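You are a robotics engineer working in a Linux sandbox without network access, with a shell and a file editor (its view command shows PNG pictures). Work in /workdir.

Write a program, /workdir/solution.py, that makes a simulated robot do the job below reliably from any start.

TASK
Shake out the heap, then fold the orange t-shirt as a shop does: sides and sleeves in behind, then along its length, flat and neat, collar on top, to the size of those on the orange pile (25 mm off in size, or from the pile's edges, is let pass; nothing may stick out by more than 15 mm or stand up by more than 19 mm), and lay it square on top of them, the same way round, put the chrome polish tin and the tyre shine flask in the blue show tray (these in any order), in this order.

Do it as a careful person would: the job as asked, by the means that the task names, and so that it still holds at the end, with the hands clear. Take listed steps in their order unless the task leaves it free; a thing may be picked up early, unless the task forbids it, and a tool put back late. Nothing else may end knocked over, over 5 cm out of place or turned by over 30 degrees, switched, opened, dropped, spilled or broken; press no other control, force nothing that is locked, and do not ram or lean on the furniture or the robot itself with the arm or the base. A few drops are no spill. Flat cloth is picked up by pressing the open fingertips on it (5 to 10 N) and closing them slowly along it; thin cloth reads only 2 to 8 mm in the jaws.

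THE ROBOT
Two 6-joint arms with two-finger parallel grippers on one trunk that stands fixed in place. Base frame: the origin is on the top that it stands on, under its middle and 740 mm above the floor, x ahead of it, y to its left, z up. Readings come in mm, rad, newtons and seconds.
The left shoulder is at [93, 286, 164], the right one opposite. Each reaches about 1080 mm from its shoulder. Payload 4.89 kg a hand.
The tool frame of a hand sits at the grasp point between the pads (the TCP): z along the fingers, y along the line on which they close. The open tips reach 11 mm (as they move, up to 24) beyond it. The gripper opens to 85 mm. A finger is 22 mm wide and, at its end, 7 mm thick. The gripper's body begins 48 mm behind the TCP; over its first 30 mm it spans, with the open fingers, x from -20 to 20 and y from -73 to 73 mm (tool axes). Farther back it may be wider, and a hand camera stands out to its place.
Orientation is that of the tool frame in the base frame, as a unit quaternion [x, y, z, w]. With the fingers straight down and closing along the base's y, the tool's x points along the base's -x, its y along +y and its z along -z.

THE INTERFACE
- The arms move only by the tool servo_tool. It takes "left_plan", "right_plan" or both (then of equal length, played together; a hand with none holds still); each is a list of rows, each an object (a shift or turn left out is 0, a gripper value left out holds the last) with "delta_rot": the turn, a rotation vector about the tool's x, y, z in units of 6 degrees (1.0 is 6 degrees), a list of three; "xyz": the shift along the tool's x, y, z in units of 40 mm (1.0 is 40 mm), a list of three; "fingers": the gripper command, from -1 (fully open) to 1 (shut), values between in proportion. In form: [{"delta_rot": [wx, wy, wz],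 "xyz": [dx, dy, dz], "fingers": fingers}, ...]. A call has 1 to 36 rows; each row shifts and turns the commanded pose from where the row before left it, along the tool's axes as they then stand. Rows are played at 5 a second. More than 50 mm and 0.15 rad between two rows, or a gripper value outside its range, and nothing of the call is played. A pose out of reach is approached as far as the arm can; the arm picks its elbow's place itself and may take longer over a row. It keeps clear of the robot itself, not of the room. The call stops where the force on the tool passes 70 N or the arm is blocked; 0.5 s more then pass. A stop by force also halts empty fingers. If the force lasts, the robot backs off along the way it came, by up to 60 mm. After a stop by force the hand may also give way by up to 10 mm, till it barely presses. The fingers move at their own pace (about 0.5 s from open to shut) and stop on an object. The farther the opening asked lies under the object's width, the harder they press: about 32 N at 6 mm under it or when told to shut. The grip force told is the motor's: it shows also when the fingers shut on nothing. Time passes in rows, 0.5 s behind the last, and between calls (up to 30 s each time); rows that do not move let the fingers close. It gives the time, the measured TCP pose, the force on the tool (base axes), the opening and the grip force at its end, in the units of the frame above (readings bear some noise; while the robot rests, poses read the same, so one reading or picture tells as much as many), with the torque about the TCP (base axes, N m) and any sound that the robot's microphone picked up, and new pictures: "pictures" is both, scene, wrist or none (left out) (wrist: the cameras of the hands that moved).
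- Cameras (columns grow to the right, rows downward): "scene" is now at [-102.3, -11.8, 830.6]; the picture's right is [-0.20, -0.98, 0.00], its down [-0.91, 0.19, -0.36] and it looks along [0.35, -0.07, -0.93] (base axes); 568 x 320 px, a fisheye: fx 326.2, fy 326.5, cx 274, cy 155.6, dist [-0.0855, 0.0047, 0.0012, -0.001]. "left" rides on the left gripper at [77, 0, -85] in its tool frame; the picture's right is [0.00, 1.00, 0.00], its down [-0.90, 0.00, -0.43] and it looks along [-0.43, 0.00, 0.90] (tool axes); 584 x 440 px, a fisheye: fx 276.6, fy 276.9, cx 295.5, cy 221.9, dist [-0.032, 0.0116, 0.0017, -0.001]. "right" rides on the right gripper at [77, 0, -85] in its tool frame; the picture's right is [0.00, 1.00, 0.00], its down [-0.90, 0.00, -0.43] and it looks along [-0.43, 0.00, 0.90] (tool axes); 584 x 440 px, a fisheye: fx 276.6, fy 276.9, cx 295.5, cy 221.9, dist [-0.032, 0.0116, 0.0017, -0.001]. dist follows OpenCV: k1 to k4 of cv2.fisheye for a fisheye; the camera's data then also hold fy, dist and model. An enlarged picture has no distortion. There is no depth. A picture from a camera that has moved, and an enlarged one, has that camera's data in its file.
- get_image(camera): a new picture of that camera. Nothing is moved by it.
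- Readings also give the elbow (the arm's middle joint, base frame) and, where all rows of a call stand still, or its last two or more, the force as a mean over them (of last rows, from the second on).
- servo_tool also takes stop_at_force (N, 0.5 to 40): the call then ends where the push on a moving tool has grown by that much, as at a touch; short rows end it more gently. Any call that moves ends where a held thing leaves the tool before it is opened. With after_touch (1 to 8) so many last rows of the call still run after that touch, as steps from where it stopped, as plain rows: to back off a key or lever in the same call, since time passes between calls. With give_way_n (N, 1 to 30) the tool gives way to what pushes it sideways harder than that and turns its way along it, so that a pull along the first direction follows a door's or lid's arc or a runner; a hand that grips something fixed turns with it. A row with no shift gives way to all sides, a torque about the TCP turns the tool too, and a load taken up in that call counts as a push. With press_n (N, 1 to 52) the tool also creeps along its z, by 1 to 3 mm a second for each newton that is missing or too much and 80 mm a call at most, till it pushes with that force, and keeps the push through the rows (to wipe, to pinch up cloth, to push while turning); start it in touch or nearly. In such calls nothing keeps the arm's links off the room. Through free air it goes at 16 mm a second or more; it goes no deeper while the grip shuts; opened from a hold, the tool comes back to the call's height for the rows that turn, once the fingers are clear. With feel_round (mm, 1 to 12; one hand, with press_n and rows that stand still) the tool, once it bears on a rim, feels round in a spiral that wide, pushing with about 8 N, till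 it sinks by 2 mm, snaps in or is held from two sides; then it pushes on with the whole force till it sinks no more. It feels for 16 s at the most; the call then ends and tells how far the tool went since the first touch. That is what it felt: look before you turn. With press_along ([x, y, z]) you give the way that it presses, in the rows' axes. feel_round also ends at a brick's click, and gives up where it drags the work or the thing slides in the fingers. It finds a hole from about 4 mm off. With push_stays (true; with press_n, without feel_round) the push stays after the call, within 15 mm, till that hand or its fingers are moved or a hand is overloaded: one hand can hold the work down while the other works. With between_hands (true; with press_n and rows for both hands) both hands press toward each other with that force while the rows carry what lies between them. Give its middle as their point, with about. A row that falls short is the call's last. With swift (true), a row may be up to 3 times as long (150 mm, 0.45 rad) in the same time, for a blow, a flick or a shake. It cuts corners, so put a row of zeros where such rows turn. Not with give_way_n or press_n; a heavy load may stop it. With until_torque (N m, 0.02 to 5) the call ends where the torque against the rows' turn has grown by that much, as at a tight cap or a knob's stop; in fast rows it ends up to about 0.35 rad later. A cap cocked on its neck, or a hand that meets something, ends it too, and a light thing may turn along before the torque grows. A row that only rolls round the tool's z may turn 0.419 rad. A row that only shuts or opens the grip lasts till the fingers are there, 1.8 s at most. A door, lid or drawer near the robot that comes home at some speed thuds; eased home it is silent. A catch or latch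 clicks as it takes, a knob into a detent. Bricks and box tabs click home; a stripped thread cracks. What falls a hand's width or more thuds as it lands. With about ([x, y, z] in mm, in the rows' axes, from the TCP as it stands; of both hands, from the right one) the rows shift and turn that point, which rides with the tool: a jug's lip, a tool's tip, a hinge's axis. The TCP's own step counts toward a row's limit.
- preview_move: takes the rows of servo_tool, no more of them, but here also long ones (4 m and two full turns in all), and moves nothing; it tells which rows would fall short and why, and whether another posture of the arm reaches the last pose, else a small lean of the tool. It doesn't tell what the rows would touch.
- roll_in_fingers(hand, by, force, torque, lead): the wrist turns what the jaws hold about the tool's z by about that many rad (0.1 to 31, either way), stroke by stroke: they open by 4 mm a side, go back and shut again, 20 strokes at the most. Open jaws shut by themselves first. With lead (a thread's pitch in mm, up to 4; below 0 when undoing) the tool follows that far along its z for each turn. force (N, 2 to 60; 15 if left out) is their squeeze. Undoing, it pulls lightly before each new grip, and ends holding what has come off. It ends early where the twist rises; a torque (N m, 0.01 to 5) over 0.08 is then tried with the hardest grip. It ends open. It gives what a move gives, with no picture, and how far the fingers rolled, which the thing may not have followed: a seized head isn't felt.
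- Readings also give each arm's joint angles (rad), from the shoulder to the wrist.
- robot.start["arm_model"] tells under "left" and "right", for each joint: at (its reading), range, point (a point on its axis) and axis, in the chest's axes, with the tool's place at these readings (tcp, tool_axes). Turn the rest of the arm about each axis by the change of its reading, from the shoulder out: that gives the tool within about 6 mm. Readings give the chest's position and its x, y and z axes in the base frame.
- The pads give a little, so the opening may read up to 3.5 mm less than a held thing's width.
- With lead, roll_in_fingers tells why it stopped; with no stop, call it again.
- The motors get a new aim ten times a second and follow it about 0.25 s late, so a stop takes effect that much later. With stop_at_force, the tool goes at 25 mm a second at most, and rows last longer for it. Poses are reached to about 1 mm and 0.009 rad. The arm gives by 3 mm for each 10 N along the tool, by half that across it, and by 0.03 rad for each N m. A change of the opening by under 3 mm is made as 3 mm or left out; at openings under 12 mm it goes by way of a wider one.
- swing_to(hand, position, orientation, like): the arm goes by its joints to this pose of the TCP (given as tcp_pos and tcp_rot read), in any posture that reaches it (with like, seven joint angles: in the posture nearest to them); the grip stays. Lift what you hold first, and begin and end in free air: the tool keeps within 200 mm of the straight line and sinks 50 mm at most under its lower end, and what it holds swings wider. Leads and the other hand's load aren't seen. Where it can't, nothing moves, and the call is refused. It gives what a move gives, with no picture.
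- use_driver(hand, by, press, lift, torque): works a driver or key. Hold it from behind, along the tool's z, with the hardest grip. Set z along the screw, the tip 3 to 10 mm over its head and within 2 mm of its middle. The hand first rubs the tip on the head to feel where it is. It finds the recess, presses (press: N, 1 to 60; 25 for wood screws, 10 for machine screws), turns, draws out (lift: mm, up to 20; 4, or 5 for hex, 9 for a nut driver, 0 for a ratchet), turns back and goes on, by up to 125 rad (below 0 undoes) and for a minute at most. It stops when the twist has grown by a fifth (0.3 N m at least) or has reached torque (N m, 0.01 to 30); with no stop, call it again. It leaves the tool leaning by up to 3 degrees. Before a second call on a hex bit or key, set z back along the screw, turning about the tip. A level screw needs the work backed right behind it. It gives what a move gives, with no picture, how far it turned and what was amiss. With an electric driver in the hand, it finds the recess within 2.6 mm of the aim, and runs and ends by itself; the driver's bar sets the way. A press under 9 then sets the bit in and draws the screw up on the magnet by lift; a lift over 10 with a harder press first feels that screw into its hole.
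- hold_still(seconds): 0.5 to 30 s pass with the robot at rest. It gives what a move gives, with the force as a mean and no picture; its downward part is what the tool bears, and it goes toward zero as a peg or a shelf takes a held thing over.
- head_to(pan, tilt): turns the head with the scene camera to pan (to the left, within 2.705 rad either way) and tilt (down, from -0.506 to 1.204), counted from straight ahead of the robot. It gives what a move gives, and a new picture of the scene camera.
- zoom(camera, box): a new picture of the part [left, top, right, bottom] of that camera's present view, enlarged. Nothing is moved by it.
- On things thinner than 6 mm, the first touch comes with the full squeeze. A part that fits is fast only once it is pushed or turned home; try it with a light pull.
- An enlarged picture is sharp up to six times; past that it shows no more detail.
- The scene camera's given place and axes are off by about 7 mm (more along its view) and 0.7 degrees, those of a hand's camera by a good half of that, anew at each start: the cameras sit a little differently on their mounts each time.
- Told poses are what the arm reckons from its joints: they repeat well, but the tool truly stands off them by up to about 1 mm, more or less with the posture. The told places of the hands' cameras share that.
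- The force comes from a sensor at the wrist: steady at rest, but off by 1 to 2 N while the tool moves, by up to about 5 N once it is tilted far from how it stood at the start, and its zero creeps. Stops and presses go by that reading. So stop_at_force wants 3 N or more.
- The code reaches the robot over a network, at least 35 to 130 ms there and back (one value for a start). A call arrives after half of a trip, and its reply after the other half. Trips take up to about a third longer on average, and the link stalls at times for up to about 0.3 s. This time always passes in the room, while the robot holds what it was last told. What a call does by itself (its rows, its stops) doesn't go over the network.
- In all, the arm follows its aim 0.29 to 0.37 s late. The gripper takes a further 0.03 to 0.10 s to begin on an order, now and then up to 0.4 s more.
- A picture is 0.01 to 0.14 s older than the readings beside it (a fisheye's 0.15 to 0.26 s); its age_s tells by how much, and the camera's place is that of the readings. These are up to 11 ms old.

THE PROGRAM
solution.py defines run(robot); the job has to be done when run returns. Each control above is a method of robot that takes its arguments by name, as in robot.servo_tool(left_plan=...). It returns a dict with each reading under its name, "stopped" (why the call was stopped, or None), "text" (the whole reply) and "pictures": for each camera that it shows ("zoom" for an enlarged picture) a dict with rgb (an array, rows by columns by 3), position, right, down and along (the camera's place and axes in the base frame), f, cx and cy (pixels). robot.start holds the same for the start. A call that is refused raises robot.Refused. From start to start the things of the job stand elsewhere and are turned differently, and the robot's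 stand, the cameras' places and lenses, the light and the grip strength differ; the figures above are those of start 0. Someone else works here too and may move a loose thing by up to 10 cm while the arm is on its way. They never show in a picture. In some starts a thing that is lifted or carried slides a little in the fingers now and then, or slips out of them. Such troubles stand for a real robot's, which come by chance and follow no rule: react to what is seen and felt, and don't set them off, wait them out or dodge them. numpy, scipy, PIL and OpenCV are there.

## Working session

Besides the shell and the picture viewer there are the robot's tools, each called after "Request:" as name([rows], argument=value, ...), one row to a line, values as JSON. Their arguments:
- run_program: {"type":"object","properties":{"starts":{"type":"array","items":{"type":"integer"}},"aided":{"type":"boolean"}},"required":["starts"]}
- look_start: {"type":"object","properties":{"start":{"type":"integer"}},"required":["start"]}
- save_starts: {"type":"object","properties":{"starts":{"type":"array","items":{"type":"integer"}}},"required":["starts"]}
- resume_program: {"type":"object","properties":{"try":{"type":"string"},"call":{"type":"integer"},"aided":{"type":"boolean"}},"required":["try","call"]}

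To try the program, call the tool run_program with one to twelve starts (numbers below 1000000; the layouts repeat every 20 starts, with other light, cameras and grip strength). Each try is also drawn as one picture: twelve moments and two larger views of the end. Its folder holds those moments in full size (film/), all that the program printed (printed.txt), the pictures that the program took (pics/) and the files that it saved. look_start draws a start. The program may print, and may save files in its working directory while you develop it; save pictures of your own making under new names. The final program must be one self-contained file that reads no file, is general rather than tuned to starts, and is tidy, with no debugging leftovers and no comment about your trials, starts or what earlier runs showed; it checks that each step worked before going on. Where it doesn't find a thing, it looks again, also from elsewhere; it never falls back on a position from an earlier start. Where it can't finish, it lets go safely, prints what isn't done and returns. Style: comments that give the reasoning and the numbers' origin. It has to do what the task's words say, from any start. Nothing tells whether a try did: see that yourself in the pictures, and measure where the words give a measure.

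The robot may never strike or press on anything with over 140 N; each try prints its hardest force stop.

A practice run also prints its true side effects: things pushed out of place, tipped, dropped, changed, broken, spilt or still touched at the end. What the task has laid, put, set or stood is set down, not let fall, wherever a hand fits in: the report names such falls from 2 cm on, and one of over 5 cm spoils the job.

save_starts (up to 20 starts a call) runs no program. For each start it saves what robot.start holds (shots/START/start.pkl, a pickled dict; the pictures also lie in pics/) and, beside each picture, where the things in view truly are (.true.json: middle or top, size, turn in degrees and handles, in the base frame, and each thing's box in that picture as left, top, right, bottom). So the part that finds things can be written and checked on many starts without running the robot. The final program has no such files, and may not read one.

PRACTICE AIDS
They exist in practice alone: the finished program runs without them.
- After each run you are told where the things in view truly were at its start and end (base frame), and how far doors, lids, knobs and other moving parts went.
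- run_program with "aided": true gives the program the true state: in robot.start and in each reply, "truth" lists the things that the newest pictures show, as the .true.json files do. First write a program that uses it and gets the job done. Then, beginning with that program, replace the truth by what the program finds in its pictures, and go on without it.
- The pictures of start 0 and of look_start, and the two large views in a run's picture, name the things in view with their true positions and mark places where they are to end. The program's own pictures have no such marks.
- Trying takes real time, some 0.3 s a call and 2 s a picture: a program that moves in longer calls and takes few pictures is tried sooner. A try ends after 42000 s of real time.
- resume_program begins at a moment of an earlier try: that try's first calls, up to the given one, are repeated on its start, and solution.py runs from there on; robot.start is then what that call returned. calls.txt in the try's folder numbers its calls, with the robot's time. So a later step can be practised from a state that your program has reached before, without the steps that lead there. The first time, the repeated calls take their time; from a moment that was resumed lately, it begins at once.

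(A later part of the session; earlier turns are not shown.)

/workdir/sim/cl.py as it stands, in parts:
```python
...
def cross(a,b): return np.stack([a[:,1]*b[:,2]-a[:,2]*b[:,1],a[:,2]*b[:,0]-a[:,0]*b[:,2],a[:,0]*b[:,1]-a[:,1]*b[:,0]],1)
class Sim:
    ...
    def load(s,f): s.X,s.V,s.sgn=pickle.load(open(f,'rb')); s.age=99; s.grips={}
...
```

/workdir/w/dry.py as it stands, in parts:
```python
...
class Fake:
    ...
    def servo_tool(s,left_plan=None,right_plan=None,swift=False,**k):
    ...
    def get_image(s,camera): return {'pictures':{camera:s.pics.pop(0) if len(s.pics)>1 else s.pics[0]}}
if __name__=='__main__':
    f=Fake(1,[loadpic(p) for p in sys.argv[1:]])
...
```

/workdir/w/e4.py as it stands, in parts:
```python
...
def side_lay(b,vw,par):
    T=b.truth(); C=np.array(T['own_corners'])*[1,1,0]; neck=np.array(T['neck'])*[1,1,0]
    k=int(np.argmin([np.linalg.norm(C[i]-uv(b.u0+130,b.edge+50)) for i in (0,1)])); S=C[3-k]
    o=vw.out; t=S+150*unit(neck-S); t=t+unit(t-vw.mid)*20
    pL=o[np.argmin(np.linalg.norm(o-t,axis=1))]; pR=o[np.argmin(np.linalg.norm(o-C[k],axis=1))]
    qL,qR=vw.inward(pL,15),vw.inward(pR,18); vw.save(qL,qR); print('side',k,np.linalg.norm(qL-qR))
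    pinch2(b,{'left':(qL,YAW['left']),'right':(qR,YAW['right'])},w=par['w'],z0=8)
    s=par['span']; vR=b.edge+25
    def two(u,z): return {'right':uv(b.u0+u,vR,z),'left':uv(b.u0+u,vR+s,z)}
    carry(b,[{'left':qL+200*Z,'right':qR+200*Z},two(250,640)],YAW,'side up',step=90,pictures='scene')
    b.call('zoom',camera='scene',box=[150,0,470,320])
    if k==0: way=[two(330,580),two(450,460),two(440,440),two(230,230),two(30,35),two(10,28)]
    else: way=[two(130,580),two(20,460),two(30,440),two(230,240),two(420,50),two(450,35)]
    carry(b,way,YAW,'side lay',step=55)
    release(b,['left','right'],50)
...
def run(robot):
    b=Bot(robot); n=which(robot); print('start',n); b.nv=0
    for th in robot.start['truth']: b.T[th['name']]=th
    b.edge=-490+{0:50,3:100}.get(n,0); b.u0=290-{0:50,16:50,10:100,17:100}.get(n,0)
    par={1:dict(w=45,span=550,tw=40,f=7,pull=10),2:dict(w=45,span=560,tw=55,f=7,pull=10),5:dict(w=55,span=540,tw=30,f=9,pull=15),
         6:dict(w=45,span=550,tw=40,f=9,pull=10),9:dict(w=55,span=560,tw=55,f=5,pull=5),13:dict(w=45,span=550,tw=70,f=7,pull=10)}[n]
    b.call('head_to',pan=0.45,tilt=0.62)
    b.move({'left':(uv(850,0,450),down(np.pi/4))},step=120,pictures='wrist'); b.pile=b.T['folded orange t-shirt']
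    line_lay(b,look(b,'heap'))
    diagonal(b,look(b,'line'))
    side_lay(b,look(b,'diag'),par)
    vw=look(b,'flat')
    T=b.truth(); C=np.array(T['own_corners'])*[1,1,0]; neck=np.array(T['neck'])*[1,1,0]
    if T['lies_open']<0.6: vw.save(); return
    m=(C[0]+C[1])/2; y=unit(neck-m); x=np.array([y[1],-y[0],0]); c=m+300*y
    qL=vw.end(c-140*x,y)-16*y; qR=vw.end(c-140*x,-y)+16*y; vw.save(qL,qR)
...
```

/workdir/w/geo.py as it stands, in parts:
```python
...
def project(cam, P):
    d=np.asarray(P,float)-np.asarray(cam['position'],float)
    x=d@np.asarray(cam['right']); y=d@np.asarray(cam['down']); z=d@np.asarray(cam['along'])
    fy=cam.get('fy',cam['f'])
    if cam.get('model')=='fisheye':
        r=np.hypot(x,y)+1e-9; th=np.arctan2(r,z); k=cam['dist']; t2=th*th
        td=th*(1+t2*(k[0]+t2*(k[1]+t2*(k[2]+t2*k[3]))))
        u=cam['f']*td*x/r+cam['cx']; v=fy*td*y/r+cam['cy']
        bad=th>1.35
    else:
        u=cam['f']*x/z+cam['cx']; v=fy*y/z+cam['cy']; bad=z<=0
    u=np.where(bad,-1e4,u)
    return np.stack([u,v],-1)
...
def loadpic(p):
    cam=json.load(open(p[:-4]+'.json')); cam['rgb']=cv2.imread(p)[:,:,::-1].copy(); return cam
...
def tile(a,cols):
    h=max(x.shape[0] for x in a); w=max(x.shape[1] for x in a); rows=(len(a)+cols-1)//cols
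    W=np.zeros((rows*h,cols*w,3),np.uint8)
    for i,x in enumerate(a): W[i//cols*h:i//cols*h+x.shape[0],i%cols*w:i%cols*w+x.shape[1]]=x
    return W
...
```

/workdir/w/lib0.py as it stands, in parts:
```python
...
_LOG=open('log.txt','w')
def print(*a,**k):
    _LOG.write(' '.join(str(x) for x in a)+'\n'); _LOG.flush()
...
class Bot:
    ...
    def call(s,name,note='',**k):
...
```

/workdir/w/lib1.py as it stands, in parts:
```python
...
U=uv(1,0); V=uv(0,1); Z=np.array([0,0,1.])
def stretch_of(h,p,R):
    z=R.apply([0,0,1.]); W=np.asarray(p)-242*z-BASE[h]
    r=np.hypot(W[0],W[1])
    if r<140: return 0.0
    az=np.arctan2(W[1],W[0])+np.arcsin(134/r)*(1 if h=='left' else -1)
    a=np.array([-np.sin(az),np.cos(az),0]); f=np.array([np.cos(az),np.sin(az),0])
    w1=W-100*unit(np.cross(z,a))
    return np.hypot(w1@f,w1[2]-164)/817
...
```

View /workdir/w/t.png

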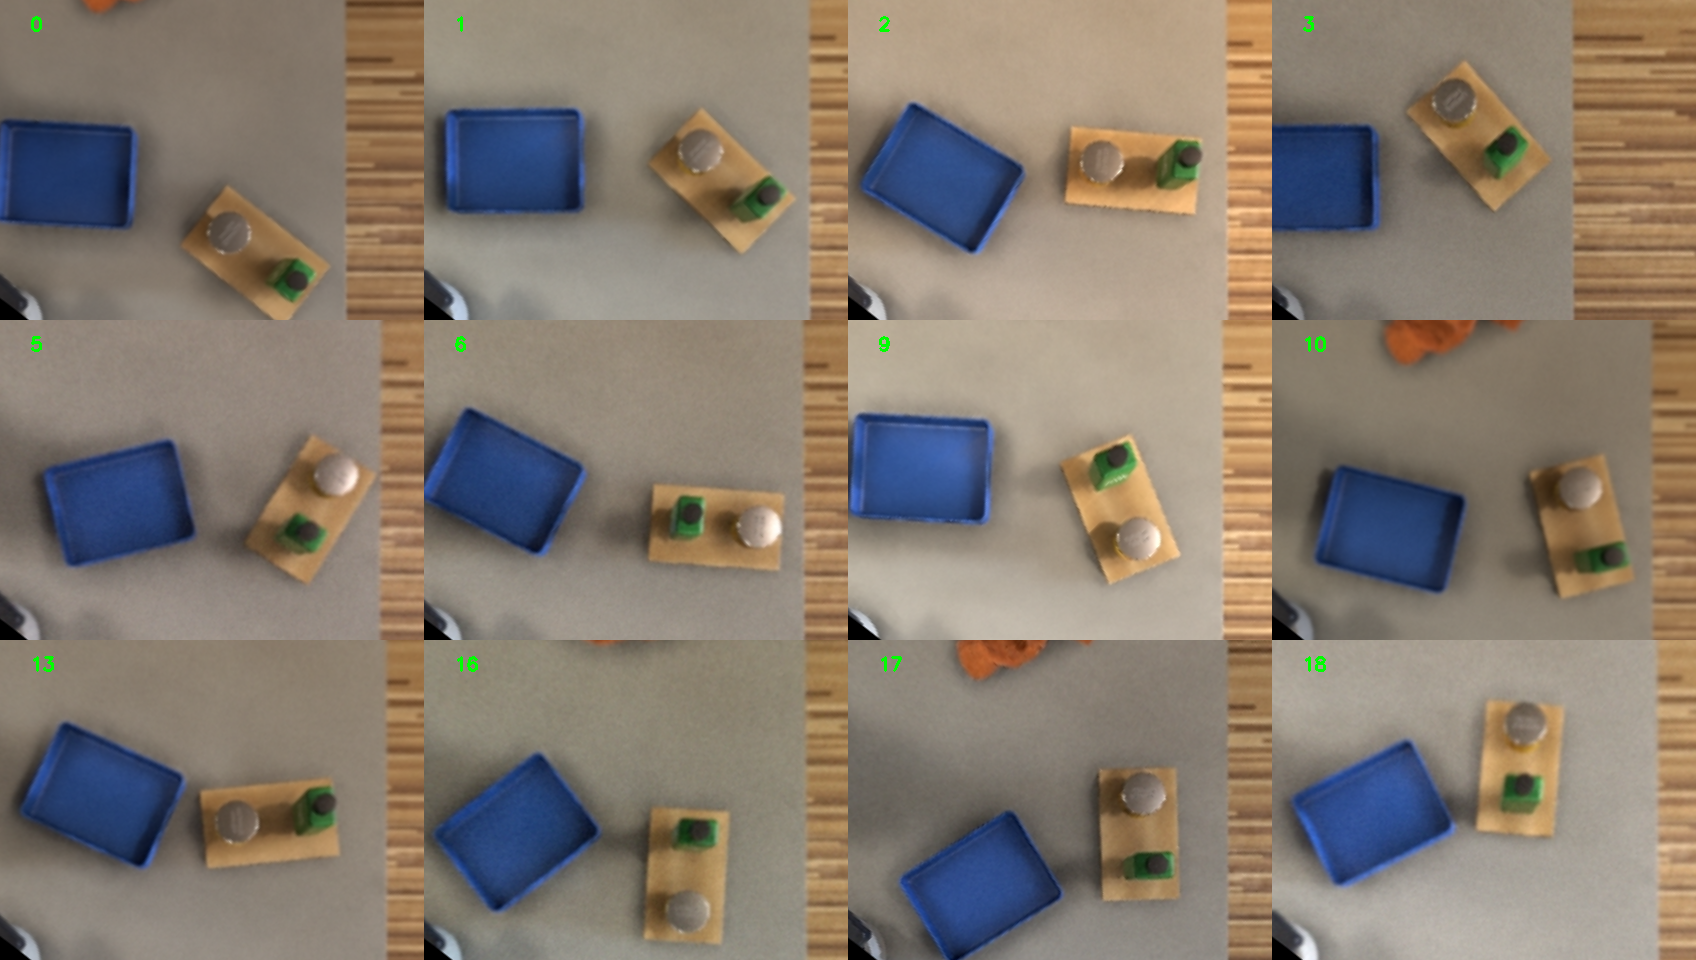

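```bash
cd /workdir
cat > w/p1.py <<'E'
"""Folds a heaped t-shirt onto the pile of folded ones, then puts the tin and the flask in the tray.

Lengths are in mm and angles in rad. All places are in the bench's axes: u runs along the bench,
away from the robot, v across it to the left, z up from its top.

The shirt is handled in short actions. Each ends with the shirt lying free, and a picture from
above then decides on the next one, so a slip or a poor fold is simply met by an earlier action:

  heap -> held by two opposite corners -> flat, face up -> strip -> packet -> on the pile
"""
import cv2
import numpy as np
from scipy.spatial.transform import Rotation

L, R = "left", "right"
DEG = np.pi / 180
UP = np.array([0.0, 0.0, 1.0])
TO_BENCH = Rotation.from_rotvec(-45 * DEG * UP)  # the robot is mounted at 45 degrees to its bench
FINGERS_DOWN = Rotation.from_quat([0, 1, 0, 0])

# The arms, from robot.start["arm_model"]: where their feet stand, the shoulder's height, the length
# of upper arm plus forearm, and the wrist's offsets (behind the TCP, sideways, along the last link).
FOOT = {L: np.array([339.0, 255.0]), R: np.array([-255.0, -339.0])}
SHOULDER_Z, ARM_LENGTH, WRIST_BACK, WRIST_SIDE, WRIST_LINK = 164, 817, 242, 134, 100
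MAX_STRETCH = 0.975  # of ARM_LENGTH; the elbow's stop is just beyond
FOOT_CLEARANCE = 150  # the hand's own foot and shoulder keep the fingertips this far from their axis
OPEN = 85


class Trouble(Exception):
    """An action did not work out. The hands let go and the scene is looked at again."""


def vec(*values):
    return np.array(values, float)


def norm(a):
    return np.linalg.norm(a, axis=-1)


def unit(a):
    return a / norm(a)


def heading(angle):
    return vec(np.cos(angle), np.sin(angle))


def angle_of(d):
    return np.arctan2(d[1], d[0])


def left_of(d):
    return vec(-d[1], d[0])


def right_of(d):
    return vec(d[1], -d[0])


def wrap(angle, period=2 * np.pi):
    return (angle + period / 2) % period - period / 2


# ------------------------------------------------------------------------------------------ arms

def tip_reach(gap):
    """How far the fingertips stand beyond the TCP: they swing on 57 mm links, from 11 to 24 mm."""
    return np.sqrt(57 ** 2 - (gap / 2 - 5.5) ** 2) - 32.7


def tilt(lean):
    """The turn that makes downward fingers point towards `lean`, by as many rad as it is long."""
    return Rotation.from_rotvec([lean[1], -lean[0], 0])


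class Pose:
    """A hand, told by the point between its fingertips, since that is what holds the cloth.

    yaw is the way the hand's camera faces; the jaws close across it. gap None keeps the opening.
    """

    def __init__(self, at, z, yaw, lean=(0, 0), gap=None):
        self.at, self.z, self.yaw, self.lean, self.gap = vec(*at), z, yaw, vec(*lean), gap

    @classmethod
    def of(cls, tips, rotation):
        along = rotation.apply(UP)
        lean = along[:2] / max(norm(along[:2]), 1e-9) * np.arccos(np.clip(-along[2], -1, 1))
        facing = (tilt(lean).inv() * rotation).apply([-1, 0, 0])
        # The last joint's travel is centred on a hand that faces about 60 degrees to the right.
        return cls(tips[:2], tips[2], wrap(angle_of(facing) + 60 * DEG) - 60 * DEG, lean)

    @property
    def tips(self):
        return vec(*self.at, self.z)

    @property
    def rotation(self):
        return tilt(self.lean) * Rotation.from_rotvec(self.yaw * UP) * FINGERS_DOWN

    def but(self, **changes):
        return Pose(**{**vars(self), **changes})

    def towards(self, other, share):
        return Pose(*(getattr(self, k) + share * (getattr(other, k) - getattr(self, k))
                      for k in ("at", "z", "yaw", "lean")))


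def arm_stretch(hand, tcp, along):
    """How far the arm is stretched (1 is straight), and its wrist's distance from its foot's axis."""
    wrist = tcp - WRIST_BACK * along - vec(*FOOT[hand], SHOULDER_Z)
    radius = norm(wrist[..., :2])
    offset = np.arcsin(WRIST_SIDE / np.maximum(radius, WRIST_SIDE))
    swing = np.arctan2(wrist[..., 1], wrist[..., 0]) + (offset if hand == L else -offset)
    side = np.stack([-np.sin(swing), np.cos(swing), 0 * swing], -1)
    link = np.cross(along, side)
    forearm_end = wrist - WRIST_LINK * link / norm(link)[..., None]
    return np.sqrt(np.maximum(norm(forearm_end) ** 2 - WRIST_SIDE ** 2, 0)) / ARM_LENGTH, radius


def within_reach(hand, pose, gap):
    """The TCP and rotation for a pose, leaned about the fingertips as little as the arm needs."""
    outward = unit(pose.at - FOOT[hand])
    angles = np.arange(-100, 101) * DEG
    turns = Rotation.from_rotvec(np.outer(angles, [outward[1], -outward[0], 0]))
    along = turns.apply(pose.rotation.apply(UP))
    tcp = pose.tips - tip_reach(gap) * along
    stretch, radius = arm_stretch(hand, tcp, along)
    # Near the bench the wrist must stay 268 mm from the foot's axis to clear the shoulder, above it 240.
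    least_radius = np.interp(pose.z, [80, 180], [268, 240])
    excess = np.maximum(stretch - MAX_STRETCH, 0) * ARM_LENGTH + np.maximum(least_radius - radius, 0)
    best = int(np.argmin(excess + np.abs(angles) + 1e3 * (along[:, 2] > 0.05)))
    return tcp[best], turns[best] * pose.rotation


class Arms:
    """Turns waypoints into rows of servo_tool, and keeps the newest readings."""

    def __init__(self, robot):
        self.robot, self.state = robot, robot.start
        self.asked = {hand: self.gap(hand) for hand in (L, R)}

    def gap(self, hand):
        return min(self.state[hand + "_grip_width"], OPEN)

    def push(self, hand):
        """The upward force on the hand. Its zero creeps, so only differences count."""
        return self.state[hand + "_contact_force"][2]

    def tool(self, hand):
        return (TO_BENCH.apply(self.state[hand + "_tcp_pos"]),
                TO_BENCH * Rotation.from_quat(self.state[hand + "_tcp_rot"]))

    def pose(self, hand):
        tcp, rotation = self.tool(hand)
        return Pose.of(tcp + tip_reach(self.asked[hand]) * rotation.apply(UP), rotation)

    def rows(self, ways, steps):
        """The rows for each hand, evenly paced within each leg, and the leg that each row belongs to."""
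        last = {hand: self.tool(hand) for hand in ways}
        start = {hand: self.pose(hand) for hand in ways}
        gaps = dict(self.asked)
        plans, legs = {hand: [] for hand in ways}, []
        for leg, step in enumerate(steps):
            goal = {hand: way[min(leg, len(way) - 1)] for hand, way in ways.items()}
            before = dict(gaps)
            gaps.update({hand: g.gap for hand, g in goal.items() if g.gap is not None})

            def tool_at(hand, share):
                gap = before[hand] + share * (gaps[hand] - before[hand])
                return within_reach(hand, start[hand].towards(goal[hand], share), gap)

            turn = 0.42 if step > 50 else 0.14  # just under the limits of swift and plain rows
            shares, effort = np.linspace(0, 1, 13), np.zeros(13)
            for hand in ways:
                tools = [last[hand]] + [tool_at(hand, s) for s in shares[1:]]
                for i, (a, b) in enumerate(zip(tools, tools[1:]), 1):
                    effort[i] = max(effort[i], norm(b[0] - a[0]) / step, (a[1].inv() * b[1]).magnitude() / turn, 1e-6)
            count = int(np.ceil(effort.sum()))
            for share in np.interp(np.arange(1, count + 1) / count, np.cumsum(effort) / effort.sum(), shares):
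                moves = {}
                for hand in ways:
                    (p0, r0), (p1, r1) = last[hand], tool_at(hand, share)
                    moves[hand] = (p1 - p0, (r0.inv() * r1).as_rotvec(), r0)
                    last[hand] = p1, r1
                # The lean for reach can set in abruptly; such a row is cut up to stay within the limits.
                limit = 3 if step > 50 else 1
                parts = int(max(max(norm(d) / 49.5, norm(w) / 0.149) for d, w, _ in moves.values()) / limit) + 1
                for part in range(parts):
                    legs.append(leg)
                    for hand, (shift, spin, r0) in moves.items():
                        axes = r0 * Rotation.from_rotvec(spin * part / parts)
                        row = {"xyz": (axes.inv().apply(shift) / parts / 40).tolist(),
                               "delta_rot": (spin / parts / (6 * DEG)).tolist()}
                        if goal[hand].gap is not None:
                            row["fingers"] = float(1 - 2 * goal[hand].gap / OPEN)
                        plans[hand].append(row)
            start = goal
        return plans, legs

    def move(self, ways, step=48, **options):
        """Plays the hands' lists of poses together. step is the mm per row, one for all legs or one each."""
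        count = max(map(len, ways.values()))
        steps = list(np.broadcast_to(step, count))
        plans, legs = self.rows(ways, steps)
        if max(steps) > 50:
            options["swift"] = True
        for first in range(0, len(legs), 36):
            part = {hand: plan[first:first + 36] for hand, plan in plans.items()}
            self.state = self.robot.servo_tool(**{hand + "_plan": rows for hand, rows in part.items()}, **options)
            short = [int(text.split()[1].strip(",")) for key, text in self.state.items() if "out of reach" in key]
            for hand, rows in part.items():
                for row in rows[:min(short, default=36)]:
                    self.asked[hand] = (1 - row["fingers"]) * OPEN / 2 if "fingers" in row else self.asked[hand]
            if self.state["stopped"]:
                self.asked.update({hand: self.gap(hand) for hand in ways})
                if "stop_at_force" in options:
                    return
                raise Trouble("a move was stopped: " + self.state["stopped"])
            if short:
                # A row that falls short ends the call. A waypoint may be skipped, the goal may not.
                leg = legs[first + min(short) - 1] + 1
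                if leg < count:
                    rest = {hand: way[min(leg, len(way) - 1):] for hand, way in ways.items()}
                    return self.move(rest, steps[leg:], **{k: v for k, v in options.items() if k != "swift"})
                if any(norm(self.pose(hand).tips - way[-1].tips) > 15 for hand, way in ways.items()):
                    raise Trouble("a hand can't get to its goal")
E
python3 - <<'E'
import numpy as np,time
S={}; exec(open('/workdir/w/p1.py').read(),S); O={}
import os; os.chdir('/tmp'); exec(open('/workdir/w/lib0.py').read().replace("def print","def _p"),O); exec(open('/workdir/w/lib1.py').read(),O)
Pose=S['Pose']
for h,p,z,yaw,lean in (('left',(540,-240),856,-1.57,(0,0)),('right',(650,-470),0,1.57,(0,0)),('right',(650,-470),200,1.57,(0,0)),('left',(364,125),3,-1.57,(0,0)),('left',(1010,-155),315,-1.2,(-.6,-.2)),('right',(765,-245),315,-1.2,(.6,.2))):
    P=Pose(p,z,yaw,lean); t=time.time(); tcp,r=S['within_reach'](h,P,0); dt=time.time()-t
    Q=Pose.of(tcp+S['tip_reach'](0)*r.apply([0,0,1]),r)
    B=S['TO_BENCH'].inv()
    print(h,p,z,tcp.round(),np.degrees(Q.lean).round(),np.degrees(Q.yaw).round(),S['arm_stretch'](h,tcp,r.apply([0,0,1.])),O['stretch_of'](h,B.apply(tcp),B*r),round(dt*1e3,2))
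print(S['tip_reach'](85),S['tip_reach'](0),O['tip'](85))
E
```

```text
left (540, -240) 856 [ 533. -222.  869.] [ 21. -52.] -90.0 (np.float64(0.9704593988634805), np.float64(313.7005438951015)) 0.9702457535455232 0.67
right (650, -470) 0 [ 649. -470.   24.] [ 3. -0.] 90.0 (np.float64(0.9748885335935377), np.float64(900.5089189003321)) 0.9742792796239391 0.25
right (650, -470) 200 [ 645. -469.  223.] [13. -2.] 90.0 (np.float64(0.9729074319453622), np.float64(854.5874289571635)) 0.972330145107574 0.22
left (364, 125) 3 [366. 113.  24.] [-6. 30.] -90.0 (np.float64(0.2252352001327601), np.float64(269.399676894066)) 0.22466979077833918 0.19
left (1010, -155) 315 [1015. -146.  336.] [-13. -23.] -75.0 (np.float64(0.9698692722651059), np.float64(792.5699405467407)) 0.9692973142834229 0.2
right (765, -245) 315 [ 748. -250.  331.] [45. 13.] -68.0 (np.float64(0.9747146841067467), np.float64(833.8384176483546)) 0.9742266245494628 0.18
10.658966777357598 24.034028589551085 10.658966777357602
```

```bash
cd /workdir && sed -i 's/^MAX_STRETCH = 0.975/MAX_STRETCH = 0.985/' w/p1.py && cat > w/p2.py <<'E'


# -------------------------------------------------------------------------------------- pictures

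# The shirt lying flat, measured from above: x across from its middle, y from the hem.
HALF_WIDTH, LENGTH = 229, 667
COLLAR_X = (0, 40, 75, 90, 352)  # its top edge: the neck's middle, the collar's point, the shoulder's slope
COLLAR_Y = (-20, -17, 0, -14, -152)
PILE_WIDTH, PILE_LENGTH, PILE_TOP = 286, 372, 39
TRAY_TOP, TRAY_FLOOR, BOARD_TOP = 30, 4, 10
TIN_WIDTH, TIN_HEIGHT = 52, 36
FLASK_WIDTH, FLASK_DEPTH, FLASK_SHOULDER, FLASK_HEIGHT = 44, 30, 85, 103


class Box:
    """A rectangle on the bench. `axis` runs along its length."""

    def __init__(self, middle, axis, width, length):
        self.middle, self.axis, self.width, self.length = middle, axis, width, length
        self.across = right_of(axis)

    @classmethod
    def around(cls, points):
        middle, (a, b), degrees = cv2.minAreaRect(points.astype(np.float32))
        axis = heading(degrees * DEG) if a > b else left_of(heading(degrees * DEG))
        return cls(vec(*middle), axis if axis[1] > 0 else -axis, min(a, b), max(a, b))

    def point(self, x, y):
        return self.middle + x * self.across + y * self.axis

    def corners(self, margin=0):
        x, y = self.width / 2 + margin, self.length / 2 + margin
        return np.array([self.point(x, y), self.point(-x, y), self.point(-x, -y), self.point(x, -y)])

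    def outside(self, points):
        """How far points lie outside; negative within."""
        d = points - self.middle
        return np.maximum(np.abs(d @ self.across) - self.width / 2, np.abs(d @ self.axis) - self.length / 2)


class Picture:
    """An enlarged picture of a hand's camera; those have no distortion."""

    def __init__(self, picture, shift):
        self.rgb, self.f, self.centre = picture["rgb"], picture["f"], vec(picture["cx"], picture["cy"])
        self.position = TO_BENCH.apply(picture["position"]) + shift
        self.axes = TO_BENCH.apply([picture[k] for k in ("right", "down", "along")])

    def pixels(self, points):
        d = (points - self.position) @ self.axes.T
        return self.centre + self.f * d[..., :2] / np.maximum(d[..., 2:], 1)

    def seen_on(self, points, z, plane):
        """Where points at height z appear on a map of another plane."""
        eye = self.position
        return eye[:2] + (points - eye[:2]) * (eye[2] - plane) / (eye[2] - z)


class Map:
    """A picture redrawn to scale on the level plane at height z, its colours relative to the grey bench."""

    def __init__(self, picture, z, low, high, cell=1.5):
        self.picture, self.z, self.low, self.cell = picture, z, vec(*low), cell
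        self.places = np.stack(np.meshgrid(*(np.arange(a, b, cell) for a, b in zip(low, high))), -1)
        pixels = picture.pixels(np.dstack([self.places, np.full(self.places.shape[:2], z)])).astype(np.float32)
        rgb = cv2.GaussianBlur(cv2.remap(picture.rgb, pixels, None, cv2.INTER_LINEAR), (3, 3), 0) + 1.0
        whole = picture.rgb[::4, ::4].reshape(-1, 3) + 1.0
        green, blue = whole[:, 1] / whole[:, 0], whole[:, 2] / whole[:, 0]
        grey = whole[(green > 0.84) & (blue > 0.68) & (blue < 1.3) & (whole[:, 0] > 70)]
        self.rgb = rgb / (np.median(grey, 0) if len(grey) else 128)
        self.seen = rgb.sum(-1) > 4
        self.green, self.blue = self.rgb[..., 1] / self.rgb[..., 0], self.rgb[..., 2] / self.rgb[..., 0]

    def cells(self, points):
        return np.round((points - self.low) / self.cell).astype(np.int32)

    def disc(self, diameter):
        return cv2.getStructuringElement(cv2.MORPH_ELLIPSE, (int(diameter / self.cell) | 1,) * 2)

    def is_plain(self):
        return (np.abs(self.green - 1) < 0.08) & (np.abs(self.blue - 1) < 0.17) & self.seen

    def is_blue(self):
        return (self.blue > 1.8) & (self.blue > 1.25 * self.green)

    def is_green(self):
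        return (self.green > 1.3) & (self.green > 1.3 * self.blue)

    def is_wood(self):
        return (self.green > 0.7) & (self.green < 0.92) & (self.blue > 0.35) & (self.blue < 0.75)

    def is_orange(self):
        # The cloth has green/red 0.48, and 0.69 where it blurs half into the bench. Parts of the
        # wooden floor reach that too, so the looser test only counts right beside plain cloth.
        sure = cv2.morphologyEx(np.uint8((self.green < 0.6) & (self.blue < 0.42)), cv2.MORPH_OPEN, self.disc(7))
        return (self.green < 0.69) & (self.blue < 0.55) & (cv2.dilate(sure, self.disc(13)) > 0)

    def blobs(self, mask, least_area, bridge=3):
        """The patches of a mask, largest first, with holes filled and gaps up to `bridge` closed."""
        mask = cv2.morphologyEx(np.uint8(mask), cv2.MORPH_CLOSE, self.disc(bridge))
        mask = cv2.morphologyEx(mask, cv2.MORPH_OPEN, self.disc(5))
        contours, _ = cv2.findContours(mask, cv2.RETR_EXTERNAL, cv2.CHAIN_APPROX_NONE)
        contours = [c for c in contours if cv2.contourArea(c) * self.cell ** 2 > least_area]
        return [Blob(self, c) for c in sorted(contours, key=cv2.contourArea, reverse=True)]

    def hidden_by(self, box, height):
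        """The cells that a thing of that height covers in this picture."""
        corners = box.corners(8)
        seen = np.vstack([self.picture.seen_on(corners, z, self.z) for z in (0, height)])
        mask = np.zeros(self.seen.shape, np.uint8)
        return cv2.fillConvexPoly(mask, cv2.convexHull(self.cells(seen)), 1) > 0


class Blob:
    """A patch on a map."""

    def __init__(self, chart, contour):
        self.map = chart
        self.mask = cv2.drawContours(np.zeros(chart.seen.shape, np.uint8), [contour], -1, 1, -1) > 0
        self.outline = chart.low + contour[:, 0] * chart.cell
        self.points = chart.places[self.mask]
        self.middle, self.area = self.points.mean(0), len(self.points) * chart.cell ** 2
        self.box = Box.around(self.outline)
        self.fill = self.area / (self.box.width * self.box.length)

    def extreme(self, direction):
        return self.outline[np.argmax(self.outline @ direction)]

    def edge(self, start, direction):
        """Where the patch ends on the line through `start`, going along `direction`."""
        d = self.outline - start
        along = (d @ direction)[np.abs(d @ left_of(direction)) < 3]
        if not len(along):
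            raise Trouble("the shirt's outline is not where it should be")
        return start + along.max() * direction

    def inward(self, point):
        """The direction from a point of the outline into the patch."""
        return unit(self.points[norm(self.points - point) < 45].mean(0) - point)

    def print_middle(self):
        """The middle of the white print, which is on the shirt's front; None if it doesn't show."""
        white = self.mask & (self.map.green > 0.8) & (self.map.rgb[..., 1] > 0.95)
        white &= cv2.erode(np.uint8(self.mask), self.map.disc(25)) > 0
        # Its white parts cover about 5000 mm^2.
        return self.map.places[white].mean(0) if white.sum() * self.map.cell ** 2 > 2500 else None

    def collar(self, axis, left=100, right=130):
        """The point midway between the collar's points, and how badly the outline there fits (mm)."""
        x, y = self.outline @ right_of(axis), self.outline @ axis
        bins = np.round((x - x.min()) / 3).astype(int)
        top = np.full(bins.max() + 1, -1e3)
        np.maximum.at(top, bins, y)
        offsets = np.arange(-left // 3, right // 3)
        shape = np.interp(np.abs(offsets) * 3, COLLAR_X, COLLAR_Y)
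        heights = top[np.clip(np.arange(len(top))[:, None] + offsets, 0, len(top) - 1)] - shape
        level = np.median(heights, 1)
        misfit = np.minimum(np.abs(heights - level[:, None]), 15).mean(1) + 1e3 * (level < y.max() - 35)
        best = int(np.argmin(misfit))
        return (x.min() + 3 * best) * right_of(axis) + level[best] * axis, misfit[best]


def bench_edges(chart):
    """v of the bench's right and left edge: the widest band in which its grey shows."""
    share = chart.is_plain()[:, np.abs(chart.places[0, :, 0] - 560) < 220].mean(1)
    ends = np.flatnonzero(np.diff(np.r_[0, share > 0.12, 0])).reshape(-1, 2)
    if not len(ends):
        raise Trouble("the bench is not in view")
    return chart.low[1] + ends[np.argmax(np.diff(ends)), :] * chart.cell


def as_diagonal(shirt):
    """Grips for the shoulder and the hem corner of one side, if the shirt lies as lay_diagonal leaves it.

    The sleeve that hung free then lies flat at the near left, its top edge running away from the robot.
    """
    corner, cuff = shirt.extreme(vec(0, -1)), shirt.extreme(vec(-1, 1))
    ring = shirt.outline[np.abs(norm(shirt.outline - cuff) - 168) < 3]  # 168: from the cuff to the shoulder
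    if not len(ring):
        return None
    shoulder = ring[np.argmax(ring @ vec(1, 1))]
    top_edge = unit(shoulder - cuff)
    bulge = (shirt.edge((cuff + shoulder) / 2, left_of(top_edge)) - cuff) @ left_of(top_edge)
    square = norm(shirt.edge(cuff + 25 * top_edge, right_of(top_edge)) - cuff)
    # The cuff is 135 wide with the armpit's notch behind it, and the side is 580 long when taut.
    if abs(angle_of(top_edge)) < 40 * DEG and abs(bulge) < 15 and square > 90 and 380 < norm(shoulder - corner) < 600:
        return shoulder + 15 * shirt.inward(shoulder), corner + 18 * shirt.inward(corner)
    return None


def as_flat(shirt):
    """The collar's middle, the far hem corner and the shirt's axis, if its far half lies flat."""
    corner, axis = shirt.extreme(vec(1, -1)), vec(0, 1)
    for _ in range(2):
        collar, misfit = shirt.collar(axis)
        diagonal = norm(collar - corner)
        if not 640 < diagonal < 735:  # 705 when all of it is on the bench
            return None
        axis = heading(angle_of(collar - corner) - np.arcsin(HALF_WIDTH / diagonal))
    across = right_of(axis)
    hem = (shirt.edge(corner - 200 * across, -axis) - corner) @ axis
    side = (shirt.edge(corner + 200 * axis, across) - corner) @ across
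    if misfit < 6 and abs(hem) < 35 and abs(side) < 30 and shirt.area > 330 * 600:
        return collar, corner, axis
    return None
E
cat > w/tv.py <<'E'
import sys,glob,cv2,numpy as np,pickle,json
sys.path.insert(0,'/workdir/w')
from geo import loadpic,tile
exec(open('/workdir/w/p1.py').read()+open('/workdir/w/p2.py').read())
def B(p): return TO_BENCH.apply(np.r_[p[:2],0])[:2]
def tbox(t): return Box(B(t['centre']),left_of(heading(np.radians(t['yaw']-45))),t['size'][0],t['size'][1])
def draw(m,blob=None,pts=(),text='',boxes=()):
    im=np.ascontiguousarray(np.clip(m.rgb*140,0,255).astype(np.uint8)[:,:,::-1])
    if blob is not None: cv2.polylines(im,[m.cells(blob.outline)],True,(0,255,0),1)
    for b in boxes: cv2.polylines(im,[m.cells(b.corners())],True,(255,255,0),1)
    for i,p in enumerate(pts): cv2.circle(im,tuple(int(x) for x in m.cells(p)),4,((255,0,0),(0,0,0),(255,255,255),(0,255,255))[i%4],-1)
    im=np.ascontiguousarray(im.transpose(1,0,2)[::-1,::-1]); cv2.putText(im,text,(4,16),0,0.55,(0,255,0),2); return im
if __name__=='__main__':
  a=[]
  for s in (1,5,6,9,13):
    z=sorted(glob.glob(f'runs/007_start{s}/pics/*_zoom.png')); z=[z[i] for i in (0,2,4,5,7)]
    Lg=pickle.load(open(f'runs/007_start{s}/log.pkl','rb')); T={}
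    tr=[]
    for n,name,note,o in Lg:
        for t in reversed(o.get('truth') or []): T[t['name']]=t
        if name=='zoom': tr.append(dict(T))
    tr=[tr[i] for i in (0,2,4,5,7)]
    for k,(f,T) in enumerate(zip(z,tr)):
        pic=Picture(loadpic(f),0)
        if k==0:
            edges=bench_edges(Map(pic,0,(200,-600),(900,450))); print(s,'edges',edges); continue
        m=Map(pic,6,(230,-540),(880,340)); v=m.places[...,1]
        sh=m.blobs(m.is_orange()&(v>edges[0]+2)&(v<edges[1]-2)&~m.hidden_by(tbox(T['folded orange t-shirt']),39),2e4,9)[0]
        t=T['orange t-shirt']; d=as_diagonal(sh); fl=as_flat(sh); pts=list(d or [])+list((fl or [])[:2])
        c,mis=sh.collar(sh.box.axis)
        print(s,k,'area %d fill %.2f %dx%d'%(sh.area,sh.fill,sh.box.width,sh.box.length),'diag',d is not None,'flat',fl and (np.round(fl[1]-B(t['own_corners'][1])),np.round(fl[0]-B(t['neck'])),np.degrees(angle_of(fl[2])).round(1),norm(fl[0]-fl[1]).round()),'collar',np.round(c-B(t['neck'])),round(mis,1),'print',sh.print_middle() is not None and np.round(sh.print_middle()-c))
        a.append(cv2.resize(draw(m,sh,pts+[c],f'{s} {k}'),None,fx=.8,fy=.8,interpolation=cv2.INTER_AREA))
  cv2.imwrite('w/t.png',tile(a,4))
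E
python3 w/tv.py
```

```text
1 edges [-499.5  319.5]
1 1 area 133611 fill 0.56 470x503 diag True flat None collar [-280.   59.] 4.8 print False
1 2 area 278905 fill 0.90 457x680 diag False flat (array([ 7., -3.]), array([ 6., 17.]), np.float64(88.5), np.float64(708.0)) collar [ 3. 17.] 2.7 print [ -13. -235.]
1 3 area 229520 fill 0.88 380x684 diag False flat (array([ 6., -3.]), array([ 7., 18.]), np.float64(87.4), np.float64(709.0)) collar [ 3. 17.] 3.7 print [ -14. -238.]
1 4 area 113103 fill 0.82 364x376 diag False flat None collar [-3. 16.] 2.5 print [ -24. -243.]
5 edges [-496.5  325.5]
5 1 area 125822 fill 0.60 403x522 diag True flat None collar [-159.   71.] 6.2 print False
5 2 area 271397 fill 0.89 448x680 diag False flat (array([16.,  4.]), array([ 3., 17.]), np.float64(91.1), np.float64(702.0)) collar [ 2. 18.] 2.2 print [  -0. -234.]
5 3 area 223497 fill 0.85 382x684 diag False flat (array([8., 4.]), array([ 1., 17.]), np.float64(91.4), np.float64(706.0)) collar [ 4. 17.] 1.8 print [  11. -236.]
5 4 area 114270 fill 0.88 351x370 diag False flat None collar [ 8. 20.] 1.5 print [  -1. -245.]
6 edges [-498.  321.]
6 1 area 120190 fill 0.55 434x501 diag True flat None collar [-172.   69.] 5.4 print False
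6 2 area 267225 fill 0.90 441x671 diag False flat (array([15.,  8.]), array([-3., 18.]), np.float64(90.1), np.float64(684.0)) collar [-10.  17.] 1.3 print [  -4. -235.]
6 3 area 228055 fill 0.89 373x682 diag False flat (array([17.,  9.]), array([-9., 17.]), np.float64(90.9), np.float64(693.0)) collar [-7. 17.] 2.2 print [  -4. -239.]
6 4 area 107457 fill 0.81 359x369 diag False flat None collar [-181. -267.] 9.3 print [160.  44.]
9 edges [-499.5  321. ]
9 1 area 127620 fill 0.57 456x488 diag True flat None collar [-174.   54.] 6.2 print False
9 2 area 263020 fill 0.87 451x669 diag False flat (array([ 4., -1.]), array([ 4., 19.]), np.float64(85.6), np.float64(692.0)) collar [-2. 18.] 2.4 print [ -16. -237.]
9 3 area 233304 fill 0.84 398x693 diag False flat (array([4., 0.]), array([-0., 18.]), np.float64(87.6), np.float64(700.0)) collar [-14.  18.] 5.8 print [   7. -238.]
9 4 area 118944 fill 0.81 375x389 diag False flat None collar [-236. -192.] 6.7 print [213. -18.]
13 edges [-490.5  318. ]
13 1 area 126335 fill 0.57 424x525 diag True flat None collar [-161.   75.] 6.7 print False
13 2 area 259746 fill 0.89 435x671 diag False flat (array([29.,  5.]), array([-8., 17.]), np.float64(89.1), np.float64(692.0)) collar [ 6. 17.] 3.3 print [  -3. -234.]
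13 3 area 219114 fill 0.88 365x681 diag False flat (array([31.,  4.]), array([ 3., 16.]), np.float64(87.8), np.float64(694.0)) collar [ 3. 17.] 2.7 print [   4. -238.]
13 4 area 114399 fill 0.77 345x430 diag False flat None collar [-140.   16.] 6.7 print False
```

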